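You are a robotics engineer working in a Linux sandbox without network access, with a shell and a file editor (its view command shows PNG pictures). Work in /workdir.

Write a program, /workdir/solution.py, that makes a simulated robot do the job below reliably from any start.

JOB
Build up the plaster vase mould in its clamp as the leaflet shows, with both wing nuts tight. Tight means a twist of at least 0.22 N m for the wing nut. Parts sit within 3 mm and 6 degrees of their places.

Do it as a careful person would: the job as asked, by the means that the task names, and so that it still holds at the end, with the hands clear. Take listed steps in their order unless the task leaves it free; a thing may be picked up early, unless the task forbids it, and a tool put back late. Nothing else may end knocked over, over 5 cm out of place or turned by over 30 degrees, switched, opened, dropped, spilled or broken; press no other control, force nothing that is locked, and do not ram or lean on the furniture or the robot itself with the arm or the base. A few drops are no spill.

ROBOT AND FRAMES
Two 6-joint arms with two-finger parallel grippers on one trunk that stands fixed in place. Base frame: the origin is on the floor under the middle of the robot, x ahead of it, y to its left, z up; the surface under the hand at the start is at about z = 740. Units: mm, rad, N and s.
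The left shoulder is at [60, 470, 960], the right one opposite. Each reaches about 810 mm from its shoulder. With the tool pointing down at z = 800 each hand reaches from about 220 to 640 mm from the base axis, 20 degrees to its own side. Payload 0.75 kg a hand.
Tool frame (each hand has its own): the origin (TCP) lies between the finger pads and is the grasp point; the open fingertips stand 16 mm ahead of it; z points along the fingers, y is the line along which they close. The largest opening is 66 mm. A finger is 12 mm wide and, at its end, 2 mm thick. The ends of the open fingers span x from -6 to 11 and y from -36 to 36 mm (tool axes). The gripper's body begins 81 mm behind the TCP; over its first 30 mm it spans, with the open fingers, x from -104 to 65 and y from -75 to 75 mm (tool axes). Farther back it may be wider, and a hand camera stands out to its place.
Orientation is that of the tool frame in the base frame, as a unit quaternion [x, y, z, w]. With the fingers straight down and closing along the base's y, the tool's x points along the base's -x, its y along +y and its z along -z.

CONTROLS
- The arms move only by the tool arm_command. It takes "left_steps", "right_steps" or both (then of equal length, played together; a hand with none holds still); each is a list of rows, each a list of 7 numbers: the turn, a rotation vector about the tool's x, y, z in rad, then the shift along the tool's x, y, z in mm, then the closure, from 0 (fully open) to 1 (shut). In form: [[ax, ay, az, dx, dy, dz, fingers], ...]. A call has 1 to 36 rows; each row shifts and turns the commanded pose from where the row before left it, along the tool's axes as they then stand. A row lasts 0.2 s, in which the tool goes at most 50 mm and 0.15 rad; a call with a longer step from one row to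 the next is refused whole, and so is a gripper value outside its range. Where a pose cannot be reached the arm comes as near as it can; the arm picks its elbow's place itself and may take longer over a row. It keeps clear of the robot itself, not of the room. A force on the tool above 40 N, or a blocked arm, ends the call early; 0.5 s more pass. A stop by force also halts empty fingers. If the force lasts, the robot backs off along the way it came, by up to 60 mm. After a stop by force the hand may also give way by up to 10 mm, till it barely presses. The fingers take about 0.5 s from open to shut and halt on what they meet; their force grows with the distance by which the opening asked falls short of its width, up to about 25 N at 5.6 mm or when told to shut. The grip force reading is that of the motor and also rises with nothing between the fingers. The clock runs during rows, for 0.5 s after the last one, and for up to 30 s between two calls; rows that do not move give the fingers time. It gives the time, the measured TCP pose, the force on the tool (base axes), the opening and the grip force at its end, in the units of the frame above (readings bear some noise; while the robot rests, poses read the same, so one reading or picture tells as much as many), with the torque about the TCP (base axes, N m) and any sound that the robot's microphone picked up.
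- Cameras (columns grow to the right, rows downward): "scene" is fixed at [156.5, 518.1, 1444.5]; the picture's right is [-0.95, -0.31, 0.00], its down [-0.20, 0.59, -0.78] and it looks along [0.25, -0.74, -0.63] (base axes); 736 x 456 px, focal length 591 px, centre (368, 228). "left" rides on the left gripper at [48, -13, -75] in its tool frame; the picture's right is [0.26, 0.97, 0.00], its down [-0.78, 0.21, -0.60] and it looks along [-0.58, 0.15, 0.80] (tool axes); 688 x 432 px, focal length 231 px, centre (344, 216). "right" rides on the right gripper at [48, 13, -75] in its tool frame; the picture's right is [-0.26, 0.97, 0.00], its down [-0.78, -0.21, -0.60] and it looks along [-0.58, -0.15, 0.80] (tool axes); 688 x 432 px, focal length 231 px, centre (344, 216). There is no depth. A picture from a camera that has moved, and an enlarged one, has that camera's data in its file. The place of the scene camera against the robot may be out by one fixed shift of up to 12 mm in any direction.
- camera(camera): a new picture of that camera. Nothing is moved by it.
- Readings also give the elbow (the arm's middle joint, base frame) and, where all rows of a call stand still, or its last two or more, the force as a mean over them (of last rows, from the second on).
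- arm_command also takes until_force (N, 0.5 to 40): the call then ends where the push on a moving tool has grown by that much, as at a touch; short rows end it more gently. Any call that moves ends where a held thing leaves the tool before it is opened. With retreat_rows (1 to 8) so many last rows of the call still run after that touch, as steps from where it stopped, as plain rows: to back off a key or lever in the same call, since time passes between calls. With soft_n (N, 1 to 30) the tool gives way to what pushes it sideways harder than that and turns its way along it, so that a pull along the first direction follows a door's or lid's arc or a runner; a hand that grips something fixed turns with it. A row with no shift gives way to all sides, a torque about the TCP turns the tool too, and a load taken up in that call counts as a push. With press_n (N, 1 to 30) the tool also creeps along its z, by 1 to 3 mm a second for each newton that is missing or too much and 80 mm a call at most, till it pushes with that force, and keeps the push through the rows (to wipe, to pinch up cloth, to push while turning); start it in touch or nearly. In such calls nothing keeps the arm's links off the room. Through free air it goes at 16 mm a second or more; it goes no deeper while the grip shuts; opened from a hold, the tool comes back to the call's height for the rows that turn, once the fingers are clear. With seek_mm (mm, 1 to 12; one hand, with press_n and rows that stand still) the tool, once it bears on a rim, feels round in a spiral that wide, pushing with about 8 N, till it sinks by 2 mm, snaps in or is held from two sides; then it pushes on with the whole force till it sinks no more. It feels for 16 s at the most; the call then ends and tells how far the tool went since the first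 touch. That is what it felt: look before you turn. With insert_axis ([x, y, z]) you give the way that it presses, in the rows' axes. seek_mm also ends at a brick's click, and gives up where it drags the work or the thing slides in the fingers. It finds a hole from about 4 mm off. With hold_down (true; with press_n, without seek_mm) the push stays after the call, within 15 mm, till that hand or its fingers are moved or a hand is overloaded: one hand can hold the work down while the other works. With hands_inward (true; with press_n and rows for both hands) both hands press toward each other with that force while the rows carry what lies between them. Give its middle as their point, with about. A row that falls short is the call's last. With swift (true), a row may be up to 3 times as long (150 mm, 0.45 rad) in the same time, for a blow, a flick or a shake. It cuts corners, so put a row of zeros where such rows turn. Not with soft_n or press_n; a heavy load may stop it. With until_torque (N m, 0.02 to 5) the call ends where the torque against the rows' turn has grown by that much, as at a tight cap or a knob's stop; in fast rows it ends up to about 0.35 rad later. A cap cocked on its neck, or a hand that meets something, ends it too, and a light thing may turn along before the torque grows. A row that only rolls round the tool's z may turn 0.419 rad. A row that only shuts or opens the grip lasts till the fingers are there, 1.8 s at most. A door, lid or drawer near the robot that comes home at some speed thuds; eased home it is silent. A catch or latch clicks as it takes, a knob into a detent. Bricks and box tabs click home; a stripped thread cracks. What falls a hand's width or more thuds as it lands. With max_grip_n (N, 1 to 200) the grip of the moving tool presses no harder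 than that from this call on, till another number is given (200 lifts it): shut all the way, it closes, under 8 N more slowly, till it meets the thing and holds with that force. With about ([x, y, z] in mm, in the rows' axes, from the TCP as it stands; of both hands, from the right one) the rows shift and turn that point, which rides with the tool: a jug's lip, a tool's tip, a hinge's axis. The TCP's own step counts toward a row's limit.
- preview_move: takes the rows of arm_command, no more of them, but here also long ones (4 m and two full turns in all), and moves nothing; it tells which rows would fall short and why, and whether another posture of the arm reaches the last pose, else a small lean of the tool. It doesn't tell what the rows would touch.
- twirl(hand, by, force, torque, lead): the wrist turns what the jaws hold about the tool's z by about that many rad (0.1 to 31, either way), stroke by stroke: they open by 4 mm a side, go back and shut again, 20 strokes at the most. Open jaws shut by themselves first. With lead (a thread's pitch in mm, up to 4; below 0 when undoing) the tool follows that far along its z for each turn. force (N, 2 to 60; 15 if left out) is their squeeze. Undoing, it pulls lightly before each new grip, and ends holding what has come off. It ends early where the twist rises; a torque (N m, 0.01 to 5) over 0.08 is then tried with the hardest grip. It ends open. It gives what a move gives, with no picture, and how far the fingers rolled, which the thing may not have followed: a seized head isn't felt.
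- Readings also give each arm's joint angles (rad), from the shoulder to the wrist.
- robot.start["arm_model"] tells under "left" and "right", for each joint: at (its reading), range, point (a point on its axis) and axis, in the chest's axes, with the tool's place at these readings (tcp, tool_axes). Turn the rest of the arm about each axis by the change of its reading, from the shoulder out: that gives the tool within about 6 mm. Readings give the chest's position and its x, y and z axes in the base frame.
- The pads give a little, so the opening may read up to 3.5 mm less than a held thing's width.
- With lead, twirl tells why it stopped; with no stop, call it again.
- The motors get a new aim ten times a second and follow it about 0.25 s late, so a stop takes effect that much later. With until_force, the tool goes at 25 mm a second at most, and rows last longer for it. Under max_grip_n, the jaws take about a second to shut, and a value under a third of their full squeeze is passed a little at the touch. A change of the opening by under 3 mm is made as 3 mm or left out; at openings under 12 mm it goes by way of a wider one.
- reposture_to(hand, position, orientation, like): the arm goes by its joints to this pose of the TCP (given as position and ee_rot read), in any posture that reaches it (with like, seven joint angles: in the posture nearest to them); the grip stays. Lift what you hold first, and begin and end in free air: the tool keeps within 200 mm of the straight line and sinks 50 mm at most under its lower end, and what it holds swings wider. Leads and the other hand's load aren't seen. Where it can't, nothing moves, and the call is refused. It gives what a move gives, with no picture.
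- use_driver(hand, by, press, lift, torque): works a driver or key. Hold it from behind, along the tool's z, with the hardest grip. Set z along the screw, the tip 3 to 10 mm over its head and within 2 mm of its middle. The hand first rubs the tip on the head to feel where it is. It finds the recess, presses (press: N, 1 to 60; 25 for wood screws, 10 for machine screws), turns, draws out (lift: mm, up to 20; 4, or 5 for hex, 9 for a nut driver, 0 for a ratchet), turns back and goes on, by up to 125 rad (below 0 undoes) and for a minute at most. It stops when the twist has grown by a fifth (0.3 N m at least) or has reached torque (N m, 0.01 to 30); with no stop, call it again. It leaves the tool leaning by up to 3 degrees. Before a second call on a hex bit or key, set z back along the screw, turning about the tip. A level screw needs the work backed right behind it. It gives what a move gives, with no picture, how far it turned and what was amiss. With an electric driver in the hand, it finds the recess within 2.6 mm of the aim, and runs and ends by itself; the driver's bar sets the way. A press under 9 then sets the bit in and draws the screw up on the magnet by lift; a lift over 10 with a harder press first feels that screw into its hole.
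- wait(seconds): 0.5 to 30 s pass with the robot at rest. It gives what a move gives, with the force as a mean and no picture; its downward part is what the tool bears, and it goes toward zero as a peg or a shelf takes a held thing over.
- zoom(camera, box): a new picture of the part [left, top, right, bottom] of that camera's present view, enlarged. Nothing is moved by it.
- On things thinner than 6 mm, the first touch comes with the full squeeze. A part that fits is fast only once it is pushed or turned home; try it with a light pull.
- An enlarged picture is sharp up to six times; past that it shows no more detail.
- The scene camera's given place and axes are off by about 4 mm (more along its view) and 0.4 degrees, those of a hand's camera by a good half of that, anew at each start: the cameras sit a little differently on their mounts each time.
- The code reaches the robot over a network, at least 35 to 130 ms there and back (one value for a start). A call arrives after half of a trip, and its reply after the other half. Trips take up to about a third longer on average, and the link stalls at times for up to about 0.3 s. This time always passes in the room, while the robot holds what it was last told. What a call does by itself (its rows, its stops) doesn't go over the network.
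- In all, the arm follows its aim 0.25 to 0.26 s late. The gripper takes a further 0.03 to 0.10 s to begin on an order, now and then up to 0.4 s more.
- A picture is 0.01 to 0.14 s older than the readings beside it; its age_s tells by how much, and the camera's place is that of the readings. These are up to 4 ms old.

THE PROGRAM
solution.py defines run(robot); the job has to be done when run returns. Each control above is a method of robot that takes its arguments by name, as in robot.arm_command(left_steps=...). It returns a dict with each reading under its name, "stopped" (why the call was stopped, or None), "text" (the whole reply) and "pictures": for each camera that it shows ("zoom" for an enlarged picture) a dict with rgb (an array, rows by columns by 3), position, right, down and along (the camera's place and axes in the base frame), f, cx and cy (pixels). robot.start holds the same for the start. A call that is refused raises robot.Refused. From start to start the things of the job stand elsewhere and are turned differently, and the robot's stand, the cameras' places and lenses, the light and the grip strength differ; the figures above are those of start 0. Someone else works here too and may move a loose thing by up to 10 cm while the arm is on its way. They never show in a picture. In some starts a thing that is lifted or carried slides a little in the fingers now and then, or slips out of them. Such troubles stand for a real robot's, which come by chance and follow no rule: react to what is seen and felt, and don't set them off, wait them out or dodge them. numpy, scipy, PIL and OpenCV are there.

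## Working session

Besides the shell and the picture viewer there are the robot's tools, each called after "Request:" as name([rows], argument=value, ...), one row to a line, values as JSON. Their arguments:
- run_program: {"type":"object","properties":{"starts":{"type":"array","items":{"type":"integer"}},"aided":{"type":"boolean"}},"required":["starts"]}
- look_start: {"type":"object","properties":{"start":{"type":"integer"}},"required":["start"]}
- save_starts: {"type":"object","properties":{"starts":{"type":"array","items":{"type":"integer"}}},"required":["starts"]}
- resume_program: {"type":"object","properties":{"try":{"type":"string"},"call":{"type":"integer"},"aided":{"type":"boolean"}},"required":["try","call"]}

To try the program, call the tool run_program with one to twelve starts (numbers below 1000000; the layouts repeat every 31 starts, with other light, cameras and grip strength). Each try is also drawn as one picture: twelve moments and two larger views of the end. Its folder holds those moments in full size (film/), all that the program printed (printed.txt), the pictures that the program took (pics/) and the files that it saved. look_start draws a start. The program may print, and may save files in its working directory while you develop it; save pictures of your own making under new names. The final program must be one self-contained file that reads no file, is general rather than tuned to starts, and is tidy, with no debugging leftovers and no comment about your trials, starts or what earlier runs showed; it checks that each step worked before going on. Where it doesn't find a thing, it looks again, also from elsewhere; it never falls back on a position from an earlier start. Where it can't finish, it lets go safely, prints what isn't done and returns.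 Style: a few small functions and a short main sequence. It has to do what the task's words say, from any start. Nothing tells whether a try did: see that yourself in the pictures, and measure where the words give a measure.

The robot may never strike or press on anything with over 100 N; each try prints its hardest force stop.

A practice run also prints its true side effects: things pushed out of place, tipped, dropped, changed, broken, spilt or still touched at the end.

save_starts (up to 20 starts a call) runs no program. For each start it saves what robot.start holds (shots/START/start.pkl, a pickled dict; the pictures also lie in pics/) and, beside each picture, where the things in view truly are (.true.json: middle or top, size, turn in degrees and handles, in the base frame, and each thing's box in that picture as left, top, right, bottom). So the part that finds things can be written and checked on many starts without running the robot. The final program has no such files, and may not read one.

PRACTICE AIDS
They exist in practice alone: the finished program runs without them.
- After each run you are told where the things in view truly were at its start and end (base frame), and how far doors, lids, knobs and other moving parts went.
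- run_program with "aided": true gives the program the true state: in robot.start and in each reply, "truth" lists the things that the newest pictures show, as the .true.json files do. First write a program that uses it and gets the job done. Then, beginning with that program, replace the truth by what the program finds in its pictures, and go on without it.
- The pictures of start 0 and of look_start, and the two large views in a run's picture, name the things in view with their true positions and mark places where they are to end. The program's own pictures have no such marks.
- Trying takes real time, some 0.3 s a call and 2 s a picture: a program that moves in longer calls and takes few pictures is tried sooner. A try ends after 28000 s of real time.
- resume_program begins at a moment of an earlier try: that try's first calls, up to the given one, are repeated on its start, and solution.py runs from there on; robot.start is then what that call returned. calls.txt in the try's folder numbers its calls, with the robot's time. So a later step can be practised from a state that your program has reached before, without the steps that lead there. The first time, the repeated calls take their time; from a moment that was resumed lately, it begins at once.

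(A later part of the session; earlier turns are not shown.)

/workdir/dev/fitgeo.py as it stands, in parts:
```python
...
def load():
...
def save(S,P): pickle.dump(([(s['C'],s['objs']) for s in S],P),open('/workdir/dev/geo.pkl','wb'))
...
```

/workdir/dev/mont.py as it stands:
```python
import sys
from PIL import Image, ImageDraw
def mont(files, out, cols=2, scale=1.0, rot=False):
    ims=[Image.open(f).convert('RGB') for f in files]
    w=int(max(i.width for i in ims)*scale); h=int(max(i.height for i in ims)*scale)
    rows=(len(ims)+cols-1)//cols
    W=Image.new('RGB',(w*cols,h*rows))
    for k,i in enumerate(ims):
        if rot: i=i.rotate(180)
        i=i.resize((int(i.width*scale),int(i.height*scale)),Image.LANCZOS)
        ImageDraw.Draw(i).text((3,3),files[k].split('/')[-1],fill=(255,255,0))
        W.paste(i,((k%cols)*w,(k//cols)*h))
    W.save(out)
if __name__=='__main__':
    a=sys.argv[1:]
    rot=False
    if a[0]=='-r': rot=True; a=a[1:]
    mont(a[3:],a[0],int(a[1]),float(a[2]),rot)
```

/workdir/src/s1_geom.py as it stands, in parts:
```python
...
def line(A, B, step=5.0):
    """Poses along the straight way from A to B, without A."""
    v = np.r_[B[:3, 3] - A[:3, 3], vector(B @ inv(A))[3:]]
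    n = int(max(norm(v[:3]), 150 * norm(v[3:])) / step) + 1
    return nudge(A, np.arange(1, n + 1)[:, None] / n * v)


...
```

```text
truly, at the end (base frame, mm): plaster foot piece middle [565.0, -282.0, 754.0], turned -29.0 degrees; plaster mould half middle [385.0, -100.0, 780.0], turned -97.0 degrees; plaster mould half middle [458.0, 117.0, 780.0], turned 118.0 degrees; mould band middle [360.0, -263.0, 748.0], turned -149.0 degrees; plaster pouring collar middle [332.0, 184.0, 754.0], turned -161.0 degrees; clamp bar middle [309.0, -67.0, 747.0], turned -94.0 degrees; wing nut middle [622.0, 86.0, 748.0], turned -74.0 degrees; wing nut middle [573.0, -71.0, 748.0], turned -6.0 degrees; firing rod middle [405.0, 341.0, 763.0], turned 0.0 degrees; firing rod middle [405.0, 301.0, 763.0], turned 0.0 degrees; firing rod middle [405.0, 261.0, 763.0], turned 0.0 degrees; drilled post middle [545.0, 300.0, 838.0], turned -90.0 degrees; rod rest middle [450.0, 300.0, 753.0], turned -90.0 degrees
right [ 393.57  -86.33 1047.55] [ 0.86  0.61  0.85 -0.01  1.51  0.07] True
  lag [ -0.63  13.53 -10.23  -3.22  -2.85  -1.6 ] lens [0.21 0.29 0.08 1.57 0.18 0.32]
right [ 329.17 -214.35 1029.73] [0.73 0.28 1.37 0.06 1.55 0.73] True
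  lag [  0.78 -21.76   7.18  -3.53   0.68  11.44] lens [ 0.08  0.28 -0.08  0.44  0.69  1.64]
right [ 480.54 -213.85 1028.95] [ 0.59  0.56  0.99 -0.1   1.45  0.59] True
  lag [  2.16  13.06 -12.98 -13.22  -1.43   0.87] lens [-0.01  0.26  0.02  0.86  0.59  0.26]
right [ 419.54 -271.46 1025.18] [ 0.48  0.32  1.33  0.05  1.41 -0.57] True
  lag [  0.36 -22.18   4.81  -5.68  -0.47  -0.2 ] lens [ 0.12  0.25 -0.16  2.97 -0.03 -0.75]
friction [ 0.83  0.62  1.11 -0.    1.41  0.13] True
friction [ 0.77  0.92  0.55 -0.02  1.4   0.07] True
left [ 393.34   25.13 1046.46] [-0.94  0.87  0.4   0.03  1.69 -0.15] True
  lag [ -4.71  -2.88  14.06   3.54 -10.4    3.02] lens [-1.18 -0.48 -0.39 -1.31  2.01  0.96]
left [ 329.55  153.35 1028.5 ] [-0.84  0.43  1.18 -0.06  1.59 -0.83] True
  lag [ -0.2  -30.31  17.15   2.66  -8.76  -8.38] lens [-0.17 -0.52  0.25 -0.21  0.76 -0.98]
left [ 481.22  152.85 1027.86] [-0.69  0.72  0.73  0.11  1.55 -0.68] True
  lag [-0.73  6.16 -6.2  10.17 -2.54 -2.36] lens [-0.14 -0.14 -0.19 -0.09  1.98 -0.44]
left [ 418.97  210.45 1024.04] [-0.61  0.43  1.19 -0.04  1.44  0.44] True
  lag [ -1.54 -28.58  10.14   4.3   -2.9   -0.53] lens [-1.33 -0.39 -0.38  0.04  0.88 -0.2 ]

start 7: the program ran to its end; ended at 113 s after 83 calls; force stops 0; side effects: none; picture: runs/009_start7/film.png
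truly, at the start (base frame, mm): plaster foot piece middle [580.0, -95.0, 754.0], turned 96.0 degrees; plaster mould half middle [538.0, 260.0, 780.0], turned 175.0 degrees; plaster mould half middle [341.0, 312.0, 780.0], turned -46.0 degrees; mould band middle [419.0, -123.0, 748.0], turned 99.0 degrees; plaster pouring collar middle [397.0, 55.0, 754.0], turned 67.0 degrees; clamp bar middle [311.0, 100.0, 747.0], turned -91.0 degrees; wing nut middle [429.0, 250.0, 748.0], turned -31.0 degrees; wing nut middle [386.0, 199.0, 748.0], turned -12.0 degrees; drilled post middle [545.0, 450.0, 838.0], turned -90.0 degrees; firing rod middle [405.0, 410.0, 763.0], turned 0.0 degrees; firing rod middle [405.0, 450.0, 763.0], turned 0.0 degrees; rod rest middle [450.0, 450.0, 753.0], turned -90.0 degrees; firing rod middle [405.0, 490.0, 763.0], turned 0.0 degrees; square foot middle [470.0, 610.0, 759.0], turned -90.0 degrees; carton leaflet middle [761.0, 460.0, 873.0], turned 90.0 degrees
truly, at the end (base frame, mm): plaster foot piece middle [580.0, -95.0, 754.0], turned 96.0 degrees; plaster mould half middle [538.0, 260.0, 780.0], turned 175.0 degrees; plaster mould half middle [341.0, 312.0, 780.0], turned -46.0 degrees; mould band middle [419.0, -123.0, 748.0], turned 99.0 degrees; plaster pouring collar middle [397.0, 55.0, 754.0], turned 67.0 degrees; clamp bar middle [311.0, 100.0, 747.0], turned -91.0 degrees; wing nut middle [429.0, 250.0, 748.0], turned -31.0 degrees; wing nut middle [386.0, 199.0, 748.0], turned -12.0 degrees; firing rod middle [405.0, 410.0, 763.0], turned 0.0 degrees; firing rod middle [405.0, 450.0, 763.0], turned 0.0 degrees; firing rod middle [405.0, 490.0, 763.0], turned 0.0 degrees; drilled post middle [545.0, 450.0, 838.0],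 turned -90.0 degrees; rod rest middle [450.0, 450.0, 753.0], turned -90.0 degrees
right [ 393.25  -86.43 1047.36] [ 0.86  0.61  0.85 -0.01  1.51  0.08] True
  lag [  0.24 -24.29   5.5   -3.61  -3.08   1.01] lens [-0.38  0.01  0.   -0.48 -0.27 -1.01]
right [ 328.83 -214.21 1029.62] [0.73 0.28 1.37 0.06 1.55 0.73] True
  lag [ -0.69 -15.25   3.16  -2.85   5.56   6.  ] lens [ 0.27  0.31 -0.05 -0.68 -0.55  0.4 ]
right [ 480.24 -213.71 1028.76] [ 0.59  0.56  0.99 -0.1   1.45  0.59] True
  lag [  0.1   13.79  -8.2  -12.87   0.25  -1.05] lens [ 0.09  0.12 -0.01 -0.55 -0.46  0.96]
right [ 419.26 -271.65 1025.02] [ 0.48  0.32  1.34  0.05  1.41 -0.57] True
  lag [  2.82 -14.51  -2.41 -10.28   6.72   3.06] lens [-0.41  0.18  0.12  0.45 -0.59 -0.93]
friction [ 0.83  0.62  1.11 -0.    1.41  0.13] True
friction [ 0.77  0.92  0.55 -0.02  1.41  0.07] True
left [ 392.29   26.03 1046.36] [-0.94  0.86  0.43  0.03  1.68 -0.15] True
  lag [  2.24  -1.21   7.47  -8.99 -10.14   7.43] lens [ 0.33 -0.7  -0.25 -0.3  -1.12  1.39]
left [ 328.19  153.24 1028.75] [-0.84  0.43  1.18 -0.06  1.59 -0.84] True
  lag [  7.43 -29.21  10.6  -11.82  -7.77   3.22] lens [-0.27 -0.13  0.04 -0.88  0.01 -0.76]
left [ 479.84  152.74 1027.75] [-0.69  0.72  0.74  0.11  1.55 -0.68] True
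  lag [ 4.7   9.99 -6.21 -1.44 -0.15  4.41] lens [ 0.01 -0.14  0.14  0.19 -0.9  -0.75]
left [ 418.18  211.59 1024.05] [-0.61  0.43  1.2  -0.04  1.44  0.44] True
  lag [  1.64 -24.84   4.71  -4.03   0.23   0.65] lens [ 0.24 -0.91 -0.36 -0.36  0.68 -1.07]

start 9: the program ran to its end; ended at 113 s after 83 calls; force stops 0; side effects: none; picture: runs/009_start9/film.png
truly, at the start (base frame, mm): plaster foot piece middle [509.0, -202.0, 754.0], turned 83.0 degrees; plaster mould half middle [515.0, 197.0, 780.0], turned -39.0 degrees; plaster mould half middle [524.0, 287.0, 780.0], turned 3.0 degrees; mould band middle [301.0, -195.0, 748.0], turned 69.0 degrees; plaster pouring collar middle [360.0, 208.0, 754.0], turned -23.0 degrees; clamp bar middle [266.0, 0.0, 747.0], turned -92.0 degrees; wing nut middle [331.0, 129.0, 748.0], turned 4.0 degrees; wing nut middle [335.0, 282.0, 748.0], turned 126.0 degrees; drilled post middle [495.0, 400.0, 838.0], turned -90.0 degrees; firing rod middle [355.0, 361.0, 763.0], turned 0.0 degrees; firing rod middle [355.0, 401.0, 763.0], turned 0.0 degrees; firing rod middle [355.0, 441.0, 763.0], turned 0.0 degrees; rod rest middle [400.0, 400.0, 753.0], turned -90.0 degrees; mould leaflet middle [698.0, -27.0, 873.0], turned -90.0 degrees; square foot middle [420.0, 560.0, 759.0], turned -90.0 degrees; carton leaflet middle [711.0, 410.0, 873.0], turned 90.0 degrees
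truly, at the end (base frame, mm): plaster foot piece middle [509.0, -202.0, 754.0], turned 83.0 degrees; plaster mould half middle [515.0, 197.0, 780.0], turned -39.0 degrees; plaster mould half middle [524.0, 287.0, 780.0], turned 3.0 degrees; mould band middle [301.0, -195.0, 748.0], turned 69.0 degrees; plaster pouring collar middle [360.0, 208.0, 754.0], turned -23.0 degrees; clamp bar middle [266.0, 0.0, 747.0], turned -92.0 degrees; wing nut middle [331.0, 129.0, 748.0], turned 4.0 degrees; drilled post middle [495.0, 400.0, 838.0], turned -90.0 degrees; rod rest middle [400.0, 400.0, 753.0], turned -90.0 degrees
right [ 392.98  -86.19 1046.78] [ 0.86  0.61  0.85 -0.01  1.51  0.08] True
  lag [ -0.59 -25.17   2.99  -1.73  -5.06   0.22] lens [-0.17 -0.63  0.31 -1.03  0.24  0.85]
right [ 328.66 -213.85 1029.07] [0.73 0.28 1.37 0.06 1.55 0.73] True
  lag [ -3.08 -17.76   7.68  -4.26  -0.56   1.44] lens [ 0.4  -0.19  0.68  0.36  0.31  0.51]
right [ 480.22 -213.35 1028.18] [ 0.59  0.56  0.99 -0.1   1.45  0.59] True
  lag [  1.91  14.51  -8.54 -12.19  -5.41   3.02] lens [ 0.27 -0.15  0.24  1.82  1.59  0.15]
right [ 418.91 -271.53 1024.44] [ 0.48  0.32  1.34  0.05  1.41 -0.57] True
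  lag [ -0.34 -19.99   4.56  -5.61  -0.25  -5.42] lens [-0.13 -0.34  0.28  1.27  0.27 -0.03]
friction [ 0.83  0.62  1.11 -0.    1.41  0.13] True
friction [ 0.77  0.92  0.55 -0.02  1.41  0.07] True
left [ 392.86   26.74 1046.45] [-0.94  0.86  0.43  0.03  1.68 -0.15] True
  lag [-1.38  2.06  1.76 -4.73 -5.39  2.17] lens [ 0.71 -0.1   0.29 -0.44  1.58 -0.36]
left [ 328.12  154.15 1028.87] [-0.84  0.42  1.18 -0.06  1.59 -0.84] True
  lag [  2.36 -26.62   6.93  -5.21  -5.11  -0.05] lens [-0.1   0.31 -0.03 -0.92  1.51  0.39]
left [ 479.75  153.65 1027.84] [-0.69  0.71  0.75  0.11  1.55 -0.68] True
  lag [ 2.27  0.4   4.04  2.14 -8.18  5.7 ] lens [ 0.21 -0.27  0.09 -0.95  0.79  1.49]
left [ 418.93  212.12 1024.15] [-0.61  0.43  1.2  -0.04  1.44  0.44] True
  lag [  3.64 -27.49   4.71  -1.77  -2.79   6.89] lens [ 1.11 -0.34 -0.07 -1.24  0.49  1.51]

start 10: the program ran to its end; ended at 119 s after 83 calls; force stops 0; side effects: none; picture: runs/009_start10/film.png
truly, at the start (base frame, mm): plaster foot piece middle [567.0, -197.0, 754.0], turned -106.0 degrees; plaster mould half middle [566.0, 163.0, 780.0], turned 149.0 degrees; plaster mould half middle [451.0, 273.0, 780.0], turned 124.0 degrees; mould band middle [396.0, -195.0, 748.0], turned 100.0 degrees; plaster pouring collar middle [318.0, 186.0, 754.0], turned -75.0 degrees; clamp bar middle [330.0, 6.0, 747.0], turned -105.0 degrees; wing nut middle [367.0, 273.0, 748.0], turned 74.0 degrees; wing nut middle [417.0, 126.0, 748.0], turned 51.0 degrees; firing rod middle [405.0, 360.0, 763.0], turned 0.0 degrees; drilled post middle [545.0, 400.0, 838.0], turned -90.0 degrees; firing rod middle [405.0, 400.0, 763.0], turned 0.0 degrees; firing rod middle [405.0, 440.0, 763.0], turned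 0.0 degrees; rod rest middle [450.0, 400.0, 753.0], turned -90.0 degrees
truly, at the end (base frame, mm): plaster foot piece middle [567.0, -197.0, 754.0], turned -106.0 degrees; plaster mould half middle [566.0, 163.0, 780.0], turned 149.0 degrees; plaster mould half middle [451.0, 273.0, 780.0], turned 124.0 degrees; mould band middle [396.0, -195.0, 748.0], turned 100.0 degrees; plaster pouring collar middle [318.0, 186.0, 754.0], turned -75.0 degrees; clamp bar middle [330.0, 6.0, 747.0], turned -105.0 degrees; wing nut middle [367.0, 273.0, 748.0], turned 74.0 degrees; wing nut middle [417.0, 126.0, 748.0], turned 51.0 degrees; firing rod middle [405.0, 400.0, 763.0], turned 0.0 degrees; firing rod middle [405.0, 440.0, 763.0], turned 0.0 degrees; firing rod middle [405.0, 360.0, 763.0], turned 0.0 degrees; drilled post middle [545.0, 400.0, 838.0], turned -90.0 degrees; rod rest middle [450.0, 400.0, 753.0], turned -90.0 degrees; square foot middle [470.0, 560.0, 759.0], turned -90.0 degrees
right [ 393.3   -86.66 1047.1 ] [ 0.86  0.61  0.85 -0.01  1.51  0.07] True
  lag [ -0.93 -18.5   13.36  -2.18  -5.94  -3.75] lens [-0.43  0.04  0.36  0.96 -0.07  0.  ]
right [ 328.64 -214.4  1029.4 ] [0.73 0.28 1.37 0.06 1.55 0.73] True
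  lag [ -1.12 -21.71   9.22  -6.92   1.54   3.7 ] lens [-0.13 -0.06  0.39  0.56 -0.08 -0.07]
right [ 480.11 -213.9  1028.49] [ 0.59  0.56  0.99 -0.1   1.45  0.59] True
  lag [  2.49   2.05   6.69 -14.61 -11.59   4.08] lens [-0.16 -0.07  0.34  0.47  0.86 -0.18]
right [ 419.35 -271.88 1024.76] [ 0.48  0.32  1.34  0.05  1.41 -0.57] True
  lag [  2.57 -18.7    0.03  -9.83   0.57   0.89] lens [-0.36 -0.    0.32  0.95  0.82  0.92]
friction [ 0.83  0.62  1.11 -0.    1.41  0.13] True
friction [ 0.77  0.92  0.55 -0.02  1.41  0.07] True
left [ 392.17   26.02 1046.36] [-0.94  0.86  0.42  0.03  1.68 -0.15] True
  lag [-1.14 -5.12 14.08 -4.09 -7.8   2.42] lens [-0.03 -0.62 -0.42  0.12  1.23 -0.13]
left [ 328.11  153.15 1028.77] [-0.84  0.43  1.18 -0.06  1.59 -0.84] True
  lag [  4.41 -29.95   7.1   -6.51  -3.45  -2.13] lens [ 0.18 -0.14 -0.06  0.34  0.65  1.44]
left [ 479.77  152.65 1027.75] [-0.69  0.72  0.74  0.11  1.55 -0.68] True
  lag [ 0.09  2.71  1.26  1.43 -5.72 -0.37] lens [-0.21 -0.41  0.21  0.24 -0.33 -0.26]
left [ 418.06  211.61 1024.06] [-0.61  0.43  1.2  -0.04  1.44  0.44] True
  lag [  0.28 -30.44   9.55   2.66  -6.53   1.47] lens [ 0.44 -0.89 -0.35 -1.45 -0.63 -0.99]

start 11: the program ran to its end; ended at 115 s after 83 calls; force stops 0; side effects: none; picture: runs/009_start11/film.png
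truly, at the start (base frame, mm): plaster foot piece middle [500.0, -226.0, 754.0], turned -127.0 degrees; plaster mould half middle [444.0, 186.0, 780.0], turned -54.0 degrees; plaster mould half middle [535.0, -44.0, 780.0], turned 76.0 degrees; mould band middle [343.0, -219.0, 748.0], turned 94.0 degrees; plaster pouring collar middle [306.0, 157.0, 754.0], turned 11.0 degrees; clamp bar middle [255.0, -26.0, 747.0], turned -84.0 degrees; wing nut middle [302.0, 229.0, 748.0], turned 74.0 degrees; wing nut middle [244.0, -253.0, 748.0], turned -103.0 degrees; drilled post middle [495.0, 350.0, 838.0], turned -90.0 degrees; firing rod middle [355.0, 311.0, 763.0], turned 0.0 degrees; firing rod middle [355.0, 351.0, 763.0], turned 0.0 degrees; rod rest middle [400.0, 350.0, 753.0], turned -90.0 degrees; firing rod middle [355.0, 391.0, 763.0], turned 0.0 degrees; mould leaflet middle [689.0, -85.0, 873.0], turned -90.0 degrees; square foot middle [420.0, 510.0, 759.0], turned -90.0 degrees; carton leaflet middle [711.0, 360.0, 873.0], turned 90.0 degrees
truly, at the end (base frame, mm): plaster foot piece middle [500.0, -226.0, 754.0], turned -127.0 degrees; plaster mould half middle [444.0, 186.0, 780.0], turned -54.0 degrees; plaster mould half middle [535.0, -44.0, 780.0], turned 76.0 degrees; mould band middle [343.0, -219.0, 748.0], turned 94.0 degrees; plaster pouring collar middle [306.0, 157.0, 754.0], turned 11.0 degrees; clamp bar middle [255.0, -26.0, 747.0], turned -84.0 degrees; wing nut middle [302.0, 229.0, 748.0], turned 74.0 degrees; wing nut middle [244.0, -253.0, 748.0], turned -103.0 degrees; firing rod middle [355.0, 391.0, 763.0], turned 0.0 degrees; firing rod middle [355.0, 351.0, 763.0], turned 0.0 degrees; firing rod middle [355.0, 311.0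, 763.0], turned 0.0 degrees; drilled post middle [495.0, 350.0, 838.0], turned -90.0 degrees; rod rest middle [400.0, 350.0, 753.0], turned -90.0 degrees; square foot middle [420.0, 510.0, 759.0], turned -90.0 degrees
right [ 393.25  -86.42 1047.33] [ 0.86  0.61  0.85 -0.01  1.51  0.07] True
  lag [ -1.46  13.89 -10.38  -1.66  -5.73  -8.69] lens [ 0.05 -0.43 -0.15 -2.19  0.65 -2.8 ]
right [ 328.83 -214.2  1029.59] [0.73 0.28 1.37 0.06 1.55 0.73] True
  lag [ -0.77 -17.44   7.3    0.32  -1.86   5.45] lens [-0.19 -0.37 -0.41 -1.64  2.13  1.36]
right [ 480.25 -213.7  1028.72] [ 0.59  0.56  0.99 -0.1   1.45  0.59] True
  lag [  3.65  15.48  -7.14 -10.74  -8.98   2.94] lens [-0.11 -0.18 -0.18 -1.08  2.16 -1.89]
right [ 419.25 -271.65 1024.98] [ 0.48  0.32  1.34  0.05  1.41 -0.57] True
  lag [  1.93 -21.66   4.9   -5.54  -5.09  -0.52] lens [ 0.39 -0.15 -0.09 -1.81  0.4  -2.27]
friction [ 0.83  0.62  1.11 -0.    1.41  0.13] True
friction [ 0.77  0.92  0.55 -0.02  1.4   0.07] True
left [ 394.02   26.07 1046.34] [-0.94  0.87  0.41  0.03  1.69 -0.14] True
  lag [ -3.35  -4.11  17.22  -0.33 -14.37   5.33] lens [-0.27 -0.17  0.11  0.49 -0.24  1.22]
left [ 329.34  154.5  1028.43] [-0.83  0.43  1.18 -0.06  1.59 -0.83] True
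  lag [  0.65 -25.34  11.3   -2.88  -8.02  -5.52] lens [ 0.35 -0.14  0.07  0.74 -1.06 -1.03]
left [ 481.04  154.   1027.74] [-0.69  0.72  0.74  0.11  1.55 -0.68] True
  lag [ 3.31  7.58 -7.6   2.38 -3.53  1.22] lens [ 0.34 -0.2   0.01  0.33  0.23 -1.21]
left [ 419.87  211.19 1023.94] [-0.61  0.43  1.19 -0.04  1.44  0.44] True
  lag [  3.38 -24.94   7.73  -2.11  -4.38   6.79] lens [-0.21 -0.21  0.27  0.75 -1.62 -0.67]

start 12: the program ran to its end; ended at 112 s after 83 calls; force stops 0; side effects: none; picture: runs/009_start12/film.png
truly, at the start (base frame, mm): plaster foot piece middle [524.0, -260.0, 754.0], turned -89.0 degrees; plaster mould half middle [496.0, 165.0, 780.0], turned 21.0 degrees; plaster mould half middle [403.0, 105.0, 780.0], turned 86.0 degrees; mould band middle [385.0, -285.0, 748.0], turned -73.0 degrees; plaster pouring collar middle [304.0, 157.0, 754.0], turned 105.0 degrees; clamp bar middle [358.0, -78.0, 747.0], turned -93.0 degrees; wing nut middle [621.0, -192.0, 748.0], turned -83.0 degrees; wing nut middle [581.0, -129.0, 748.0], turned -82.0 degrees; firing rod middle [405.0, 261.0, 763.0], turned 0.0 degrees; firing rod middle [405.0, 301.0, 763.0], turned 0.0 degrees; drilled post middle [545.0, 300.0, 838.0], turned -90.0 degrees; firing rod middle [405.0, 341.0, 763.0], turned 0.0 degrees; rod rest middle [450.0, 300.0, 753.0], turned -90.0 degrees
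truly, at the end (base frame, mm): plaster foot piece middle [524.0, -260.0, 754.0], turned -89.0 degrees; plaster mould half middle [496.0, 165.0, 780.0], turned 21.0 degrees; plaster mould half middle [403.0, 105.0, 780.0], turned 86.0 degrees; mould band middle [385.0, -285.0, 748.0], turned -73.0 degrees; plaster pouring collar middle [304.0, 157.0, 754.0], turned 105.0 degrees; clamp bar middle [358.0, -78.0, 747.0], turned -93.0 degrees; wing nut middle [621.0, -192.0, 748.0], turned -83.0 degrees; wing nut middle [581.0, -129.0, 748.0], turned -82.0 degrees; firing rod middle [405.0, 341.0, 763.0], turned 0.0 degrees; firing rod middle [405.0, 301.0, 763.0], turned 0.0 degrees; firing rod middle [405.0, 261.0, 763.0], turned 0.0 degrees; square foot middle [470.0, 460.0, 759.0], turned -90.0 degrees; drilled post middle [545.0, 300.0, 838.0], turned -90.0 degrees; rod rest middle [450.0, 300.0, 753.0], turned -90.0 degrees
right [ 393.2   -86.77 1047.48] [ 0.86  0.61  0.85 -0.01  1.51  0.07] True
  lag [  2.11   7.78 -10.25   0.4   -3.3   -5.12] lens [-0.57 -0.12 -0.42 -0.14 -0.36  1.23]
right [ 328.6  -214.41 1029.8 ] [0.73 0.28 1.37 0.06 1.55 0.73] True
  lag [ -3.76 -23.72   6.16   3.05   5.77   6.74] lens [-0.56  0.05 -0.16  1.    0.31  0.67]
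right [ 479.97 -213.91 1028.87] [ 0.59  0.56  0.99 -0.1   1.45  0.59] True
  lag [-2.87  0.92 -2.6  -8.36 -7.68 -0.17] lens [-0.23  0.1  -0.58  0.98 -1.46  0.42]
right [ 419.3  -271.98 1025.16] [ 0.48  0.32  1.34  0.05  1.41 -0.57] True
  lag [ -0.33 -25.37   7.63  -3.5   -1.91  -2.94] lens [-0.19  0.07 -0.51 -0.14 -0.61  0.53]
friction [ 0.83  0.62  1.11 -0.    1.41  0.13] True
friction [ 0.77  0.92  0.55 -0.02  1.4   0.07] True
left [ 392.92   25.76 1046.31] [-0.94  0.87  0.42  0.03  1.68 -0.15] True
  lag [-2.96  6.32  1.78  4.44 -1.85  6.91] lens [ 0.34 -0.65  0.15  1.98 -1.05  0.38]
left [ 328.8   153.5  1028.54] [-0.84  0.43  1.18 -0.06  1.59 -0.84] True
  lag [ -0.02 -21.37   5.64   2.57  -0.4   -4.56] lens [ 0.12 -0.27  0.22 -0.96  0.57  0.92]
left [ 480.49  153.   1027.7 ] [-0.69  0.72  0.74  0.11  1.55 -0.68] True
  lag [  1.5   20.96 -28.39   6.97   7.61   4.61] lens [-0.43  0.14  0.42  2.17  0.27  0.19]
left [ 418.72  211.17 1023.95] [-0.61  0.43  1.19 -0.04  1.44  0.44] True
  lag [ -1.39 -19.01   0.01   8.11  -0.03  -0.85] lens [-0.23 -0.57 -0.03  1.62  0.43  0.56]

start 14: the program ran to its end; ended at 115 s after 83 calls; force stops 0; side effects: none; picture: runs/009_start14/film.png
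truly, at the start (base frame, mm): plaster foot piece middle [477.0, -275.0, 754.0], turned 160.0 degrees; plaster mould half middle [480.0, 195.0, 780.0], turned -179.0 degrees; plaster mould half middle [425.0, 109.0, 780.0], turned 66.0 degrees; mould band middle [280.0, -277.0, 748.0], turned -176.0 degrees; plaster pouring collar middle [326.0, 109.0, 754.0], turned -157.0 degrees; clamp bar middle [306.0, -68.0, 747.0], turned -106.0 degrees; wing nut middle [562.0, -86.0, 748.0], turned 104.0 degrees; wing nut middle [514.0, 82.0, 748.0], turned 144.0 degrees; firing rod middle [355.0, 261.0, 763.0], turned 0.0 degrees; drilled post middle [495.0, 300.0, 838.0], turned -90.0 degrees; firing rod middle [355.0, 301.0, 763.0], turned 0.0 degrees; rod rest middle [400.0, 300.0, 753.0], turned -90.0 degrees; firing rod middle [355.0, 341.0, 763.0], turned 0.0 degrees; mould leaflet middle [716.0, -137.0, 873.0], turned -88.0 degrees; square foot middle [420.0, 460.0, 759.0], turned -90.0 degrees
truly, at the end (base frame, mm): plaster foot piece middle [477.0, -275.0, 754.0], turned 160.0 degrees; plaster mould half middle [480.0, 195.0, 780.0], turned -179.0 degrees; plaster mould half middle [425.0, 109.0, 780.0], turned 66.0 degrees; mould band middle [280.0, -277.0, 748.0], turned -176.0 degrees; plaster pouring collar middle [326.0, 109.0, 754.0], turned -157.0 degrees; clamp bar middle [306.0, -68.0, 747.0], turned -106.0 degrees; wing nut middle [562.0, -86.0, 748.0], turned 104.0 degrees; wing nut middle [514.0, 82.0, 748.0], turned 144.0 degrees; firing rod middle [355.0, 341.0, 763.0], turned 0.0 degrees; firing rod middle [355.0, 261.0, 763.0], turned 0.0 degrees; drilled post middle [495.0, 300.0, 838.0], turned -90.0 degrees; square foot middle [420.0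, 460.0, 759.0], turned -90.0 degrees; rod rest middle [400.0, 300.0, 753.0], turned -90.0 degrees; bead board middle [400.0, 630.0, 746.0], turned -90.0 degrees
right [ 393.36  -86.8  1047.11] [ 0.86  0.61  0.85 -0.01  1.51  0.07] True
  lag [ -1.43  16.35 -20.32   7.06   1.79  -5.94] lens [-0.48  0.03 -0.05  0.31  1.2   1.26]
right [ 328.59 -214.55 1029.42] [0.73 0.28 1.38 0.06 1.55 0.73] True
  lag [ -6.72 -17.84   3.47   8.02   6.11  -4.63] lens [-0.13 -0.12 -0.17  1.52 -0.41 -1.4 ]
right [ 480.06 -214.05 1028.5 ] [ 0.59  0.56  0.99 -0.1   1.45  0.59] True
  lag [-1.2  11.53 -7.02 -6.58 -7.67 -2.31] lens [-0.28 -0.47  0.03 -0.73  0.4   1.93]
right [ 419.45 -272.   1024.78] [ 0.48  0.32  1.34  0.05  1.41 -0.57] True
  lag [ -2.82 -23.34   8.97   2.66  -2.87  -6.34] lens [-0.36 -0.21 -0.01 -0.48  1.38  1.66]
friction [ 0.83  0.62  1.11 -0.    1.41  0.13] True
friction [ 0.77  0.92  0.55 -0.02  1.4   0.07] True
left [ 392.86   25.6  1046.35] [-0.94  0.87  0.41  0.03  1.69 -0.15] True
  lag [ -0.91   1.62  10.55  -2.64 -10.12   5.48] lens [-0.09 -0.29 -0.52  1.81 -1.56 -1.94]
left [ 328.87  153.34 1028.56] [-0.84  0.43  1.18 -0.06  1.59 -0.84] True
  lag [  0.95 -24.2    8.97  -1.46  -5.34  -5.36] lens [ 0.29  0.09  0.11  1.19 -0.57  0.16]
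left [ 480.56  152.84 1027.74] [-0.69  0.72  0.74  0.11  1.55 -0.68] True
  lag [-0.32  8.66 -2.94  8.32 -9.78  1.29] lens [-0.4   0.37  0.49 -1.59 -2.19 -1.62]
left [ 418.62  211.03 1023.98] [-0.61  0.43  1.19 -0.04  1.44  0.44] True
  lag [  0.34 -23.52   5.37   4.42  -5.14  -1.36] lens [-0.21 -0.64 -0.44 -0.02 -0.17 -1.72]

start 17: the program ran to its end; ended at 112 s after 83 calls; force stops 0; side effects: none; picture: runs/009_start17/film.png
truly, at the start (base frame, mm): plaster foot piece middle [627.0, -331.0, 754.0], turned -51.0 degrees; plaster mould half middle [668.0, 120.0, 780.0], turned -96.0 degrees; plaster mould half middle [531.0, 124.0, 780.0], turned -73.0 degrees; mould band middle [476.0, -299.0, 748.0], turned -97.0 degrees; plaster pouring collar middle [430.0, 131.0, 754.0], turned -170.0 degrees; clamp bar middle [383.0, -100.0, 747.0], turned 68.0 degrees; wing nut middle [401.0, 49.0, 748.0], turned -84.0 degrees; wing nut middle [365.0, -259.0, 748.0], turned -52.0 degrees; firing rod middle [455.0, 210.0, 763.0], turned 0.0 degrees; firing rod middle [455.0, 250.0, 763.0], turned 0.0 degrees; firing rod middle [455.0, 290.0, 763.0], turned 0.0 degrees; drilled post middle [595.0, 250.0, 838.0], turned -90.0 degrees; rod rest middle [500.0, 250.0, 753.0], turned -90.0 degrees
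truly, at the end (base frame, mm): plaster foot piece middle [627.0, -331.0, 754.0], turned -51.0 degrees; plaster mould half middle [668.0, 120.0, 780.0], turned -96.0 degrees; plaster mould half middle [531.0, 124.0, 780.0], turned -73.0 degrees; mould band middle [476.0, -299.0, 748.0], turned -97.0 degrees; plaster pouring collar middle [430.0, 131.0, 754.0], turned -170.0 degrees; clamp bar middle [383.0, -100.0, 747.0], turned 68.0 degrees; wing nut middle [401.0, 49.0, 748.0], turned -84.0 degrees; wing nut middle [365.0, -259.0, 748.0], turned -52.0 degrees; firing rod middle [455.0, 290.0, 763.0], turned 0.0 degrees; firing rod middle [455.0, 250.0, 763.0], turned 0.0 degrees; firing rod middle [455.0, 210.0, 763.0], turned 0.0 degrees; square foot middle [520.0, 410.0, 759.0], turned -90.0 degrees
right [ 393.49  -86.26 1047.3 ] [ 0.86  0.61  0.85 -0.01  1.51  0.07] True
  lag [ 1.89  5.76  5.11  4.03 -9.53 -5.07] lens [ 0.08 -0.12 -0.09 -0.42  3.45  0.78]
right [ 329.1  -214.25 1029.48] [0.73 0.28 1.37 0.06 1.55 0.73] True
  lag [  1.43 -27.18   9.21   0.84   2.91  12.  ] lens [-0.11  0.05  0.39 -0.46  1.63  1.77]
right [ 480.53 -213.75 1028.69] [ 0.59  0.56  0.98 -0.1   1.45  0.59] True
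  lag [ 0.1  10.09 -4.03 -5.66 -7.44 -1.  ] lens [-0.35 -0.08 -0.3   0.68  1.85 -0.73]
right [ 419.44 -271.43 1024.93] [ 0.48  0.32  1.34  0.05  1.41 -0.57] True
  lag [ -1.12 -27.15   7.47   2.85  -3.61  -7.3 ] lens [ 0.38 -0.09 -0.05 -1.78  0.75  0.11]
friction [ 0.83  0.62  1.11 -0.    1.41  0.13] True
friction [ 0.77  0.92  0.55 -0.02  1.4   0.07] True
left [ 394.11   25.99 1046.93] [-0.93  0.87  0.4   0.03  1.69 -0.14] True
  lag [ -2.39  -9.97  28.87   3.11 -18.19   5.08] lens [-0.25  0.22 -0.1   0.83  0.03  1.32]
left [ 329.61  154.5  1028.96] [-0.83  0.43  1.18 -0.06  1.59 -0.83] True
  lag [ -4.32 -17.68  -8.36   6.63   8.49  -5.58] lens [ 0.02 -0.34 -0.22 -1.72  0.25  2.13]
left [ 481.16  154.   1028.32] [-0.69  0.72  0.74  0.11  1.55 -0.68] True
  lag [ -2.72  19.48 -24.47  13.95   0.31   4.24] lens [ 0.04  0.3  -0.29 -0.13 -1.35  0.81]
left [ 419.95  211.04 1024.5 ] [-0.61  0.43  1.19 -0.04  1.44  0.44] True
  lag [ -2.33 -20.36  -1.81  10.22   1.3    0.66] lens [-0.56  0.5   0.16  0.42  0.2   0.79]

start 19: the program ran to its end; ended at 113 s after 83 calls; force stops 0; side effects: none; picture: runs/009_start19/film.png
truly, at the start (base frame, mm): plaster foot piece middle [547.0, -163.0, 754.0], turned -14.0 degrees; plaster mould half middle [562.0, 140.0, 780.0], turned -27.0 degrees; plaster mould half middle [530.0, 254.0, 780.0], turned -118.0 degrees; mould band middle [330.0, -159.0, 748.0], turned 179.0 degrees; plaster pouring collar middle [334.0, 275.0, 754.0], turned 5.0 degrees; clamp bar middle [356.0, 102.0, 747.0], turned -104.0 degrees; wing nut middle [361.0, -42.0, 748.0], turned 141.0 degrees; wing nut middle [437.0, -204.0, 748.0], turned -126.0 degrees; firing rod middle [405.0, 360.0, 763.0], turned 0.0 degrees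; drilled post middle [545.0, 400.0, 838.0], turned -90.0 degrees; firing rod middle [405.0, 400.0, 763.0], turned 0.0 degrees; firing rod middle [405.0, 440.0, 763.0], turned 0.0 degrees; rod rest middle [450.0, 400.0, 753.0], turned -90.0 degrees
truly, at the end (base frame, mm): plaster foot piece middle [547.0, -163.0, 754.0], turned -14.0 degrees; plaster mould half middle [562.0, 140.0, 780.0], turned -27.0 degrees; plaster mould half middle [530.0, 254.0, 780.0], turned -118.0 degrees; mould band middle [330.0, -159.0, 748.0], turned 179.0 degrees; plaster pouring collar middle [334.0, 275.0, 754.0], turned 5.0 degrees; clamp bar middle [356.0, 102.0, 747.0], turned -104.0 degrees; wing nut middle [361.0, -42.0, 748.0], turned 141.0 degrees; wing nut middle [437.0, -204.0, 748.0], turned -126.0 degrees; firing rod middle [405.0, 360.0, 763.0], turned 0.0 degrees; drilled post middle [545.0, 400.0, 838.0], turned -90.0 degrees; rod rest middle [450.0, 400.0, 753.0], turned -90.0 degrees
right [ 393.11  -86.01 1047.41] [ 0.86  0.61  0.85 -0.01  1.51  0.08] True
  lag [ 0.08  8.47 -3.7  -5.33  1.16  1.67] lens [ 0.   -0.13 -0.16  2.05  0.19 -0.79]
right [ 329.03 -213.81 1029.61] [0.73 0.28 1.37 0.06 1.55 0.73] True
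  lag [ -2.2  -15.5    5.19  -1.38   2.48   6.26] lens [-0.06  0.54 -0.03  2.02 -1.48 -0.09]
right [ 480.44 -213.31 1028.8 ] [ 0.59  0.56  0.98 -0.1   1.45  0.59] True
  lag [ -1.3   12.33 -10.97 -11.68  -1.1   -0.61] lens [ 0.32  0.37 -0.39  1.78 -2.36 -0.94]
right [ 419.02 -271.28 1025.05] [ 0.48  0.32  1.34  0.05  1.41 -0.57] True
  lag [  2.51 -22.86   5.61  -9.95   1.18   0.83] lens [-0.02 -0.32 -0.32 -0.45 -0.03  0.25]
friction [ 0.83  0.62  1.11 -0.    1.41  0.13] True
friction [ 0.77  0.92  0.55 -0.02  1.4   0.07] True
left [ 393.65   26.94 1046.51] [-0.93  0.86  0.42  0.03  1.68 -0.14] True
  lag [ -0.9   12.22 -15.25  -2.04   0.76   3.38] lens [ 0.4   0.46  0.65 -1.02 -0.17 -0.84]
left [ 328.54  154.84 1028.82] [-0.83  0.42  1.18 -0.06  1.59 -0.83] True
  lag [  1.5  -27.98  11.36  -5.57  -8.39  -6.71] lens [ 0.04 -0.27  0.02 -1.86 -0.42 -0.53]
left [ 480.17  154.34 1027.91] [-0.69  0.71  0.75  0.11  1.55 -0.68] True
  lag [ 0.59  5.06 -3.4   6.97 -4.06  0.59] lens [ 0.22  0.05  0.27 -0.58 -0.19 -0.07]
left [ 419.74  212.1  1024.18] [-0.61  0.43  1.19 -0.04  1.44  0.45] True
  lag [  2.4  -25.96   5.94  -0.04  -1.5    3.76] lens [ 0.61  0.47  0.7  -1.64  0.18 -0.29]
```

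```bash
cd /workdir && cat > /tmp/p.py <<'EOF'
import pickle,numpy as np,cv2
from PIL import Image
W=np.full((4*230,6*250,3),255,np.uint8)
for r,(st,k) in enumerate(((1,0),(1,1),(11,0),(14,1))):
    F=pickle.load(open(f'runs/009_start{st}/log.pkl','rb'))['fr'][31*k:31*k+31]
    A=np.array([f[0] for f in F]); Q=np.array([f[1] for f in F]); q0=A[1]
    for j in range(6):
        o=np.array([j*250+125,r*230+115])
        P=np.c_[(A[:,j]-q0[j])*2200,-(Q[:,j]-A[:,j])*3500]+o
        for g in range(-3,4): cv2.line(W,(int(o[0]-120),int(o[1]+35*g)),(int(o[0]+120),int(o[1]+35*g)),(200,200,200) if g else (0,0,0))
        for i in range(len(P)-1):
            cv2.line(W,tuple(P[i].astype(int)),tuple(P[i+1].astype(int)),(255,0,0) if i<4 else (0,0,255) if i<18 else (0,160,0)); cv2.circle(W,tuple(P[i+1].astype(int)),2,(0,0,0),-1)
Image.fromarray(W).save('/tmp/a.png')
EOF
python3 /tmp/p.py; python3 dev/mont.py -r /tmp/b.png 4 0.55 $(ls runs/009_start17/pics/*.png | tail -8) $(ls runs/009_start7/pics/*.png | tail -8)
```

```text
(no output)
```

View /tmp/a.png

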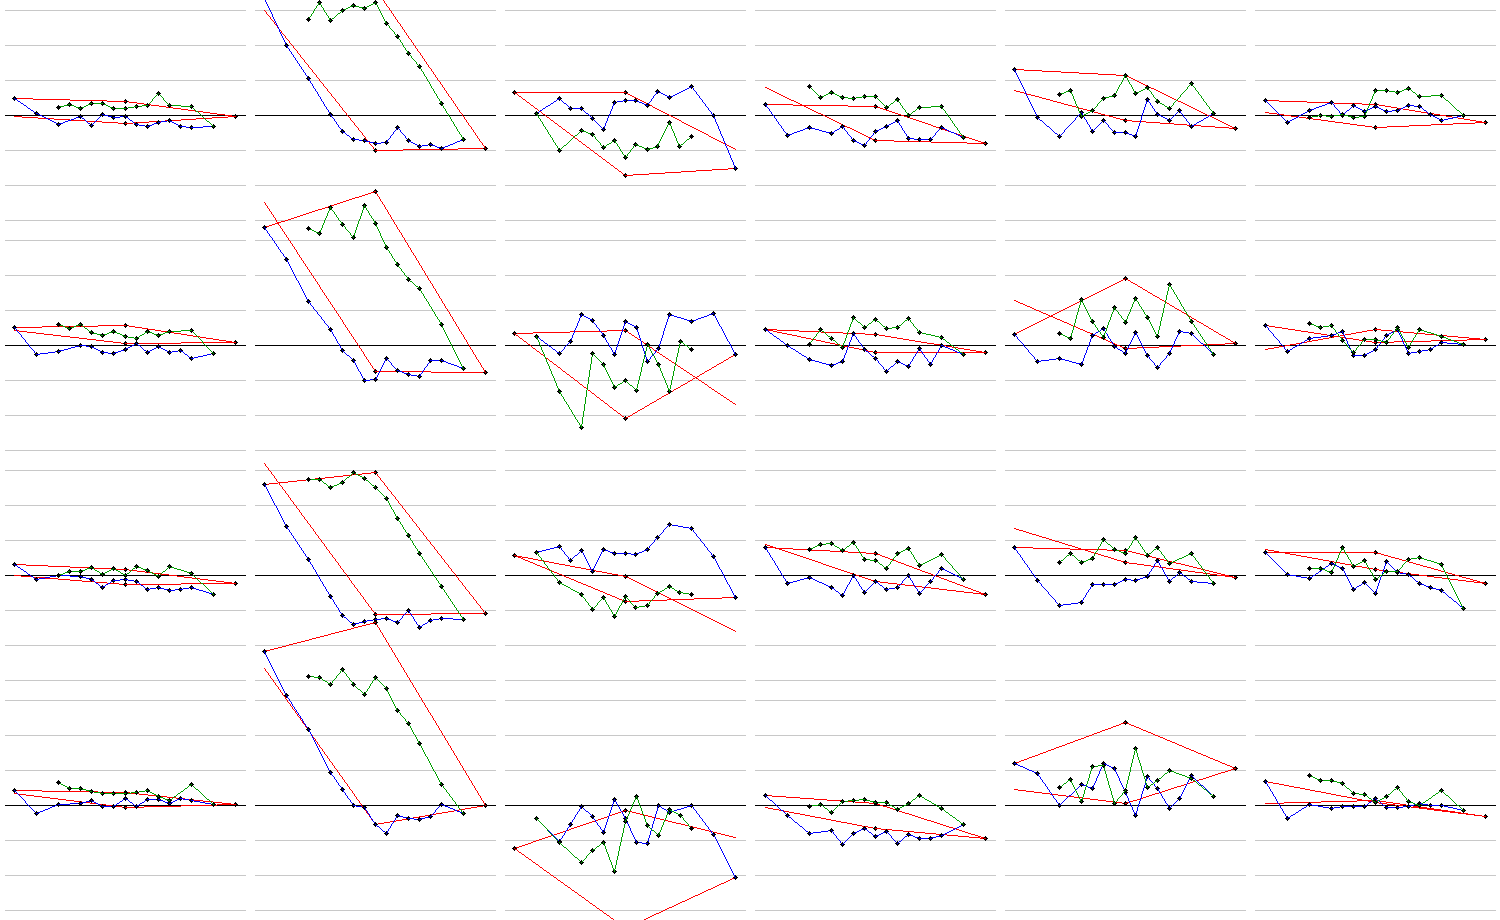

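View /tmp/b.png

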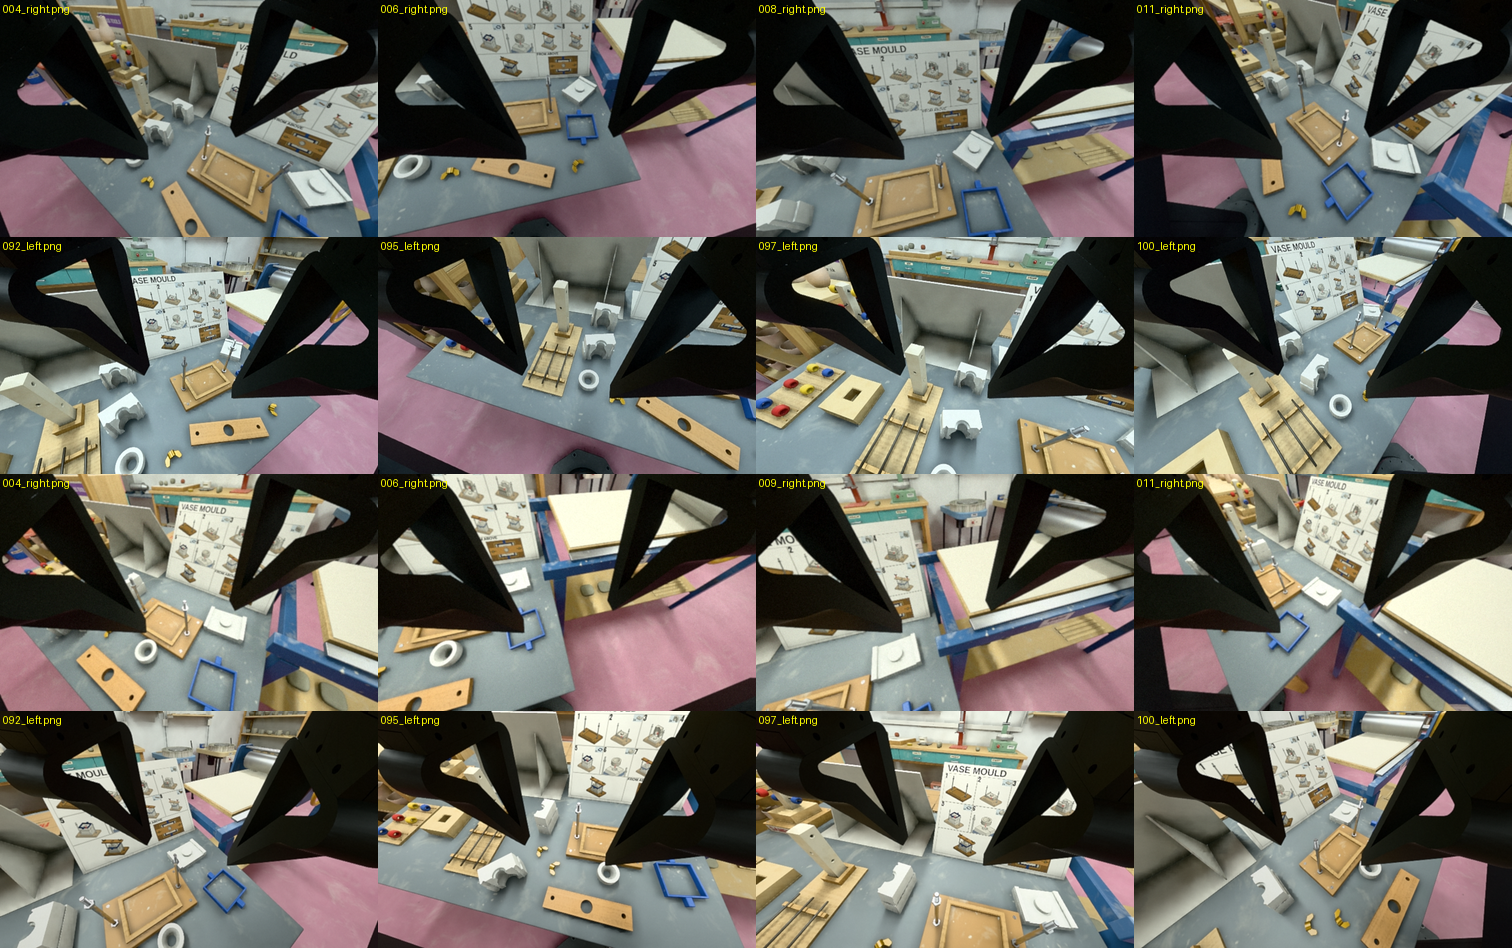

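```bash
cd /workdir && python3 dev/mont.py /tmp/a.png 3 0.68 runs/005_start4/pics/00{4,5,6,7,8,9}_zoom.png runs/005_start4/pics/01{0,1}_zoom.png runs/005_start8/pics/005_zoom.png
```

```text
(no output)
```

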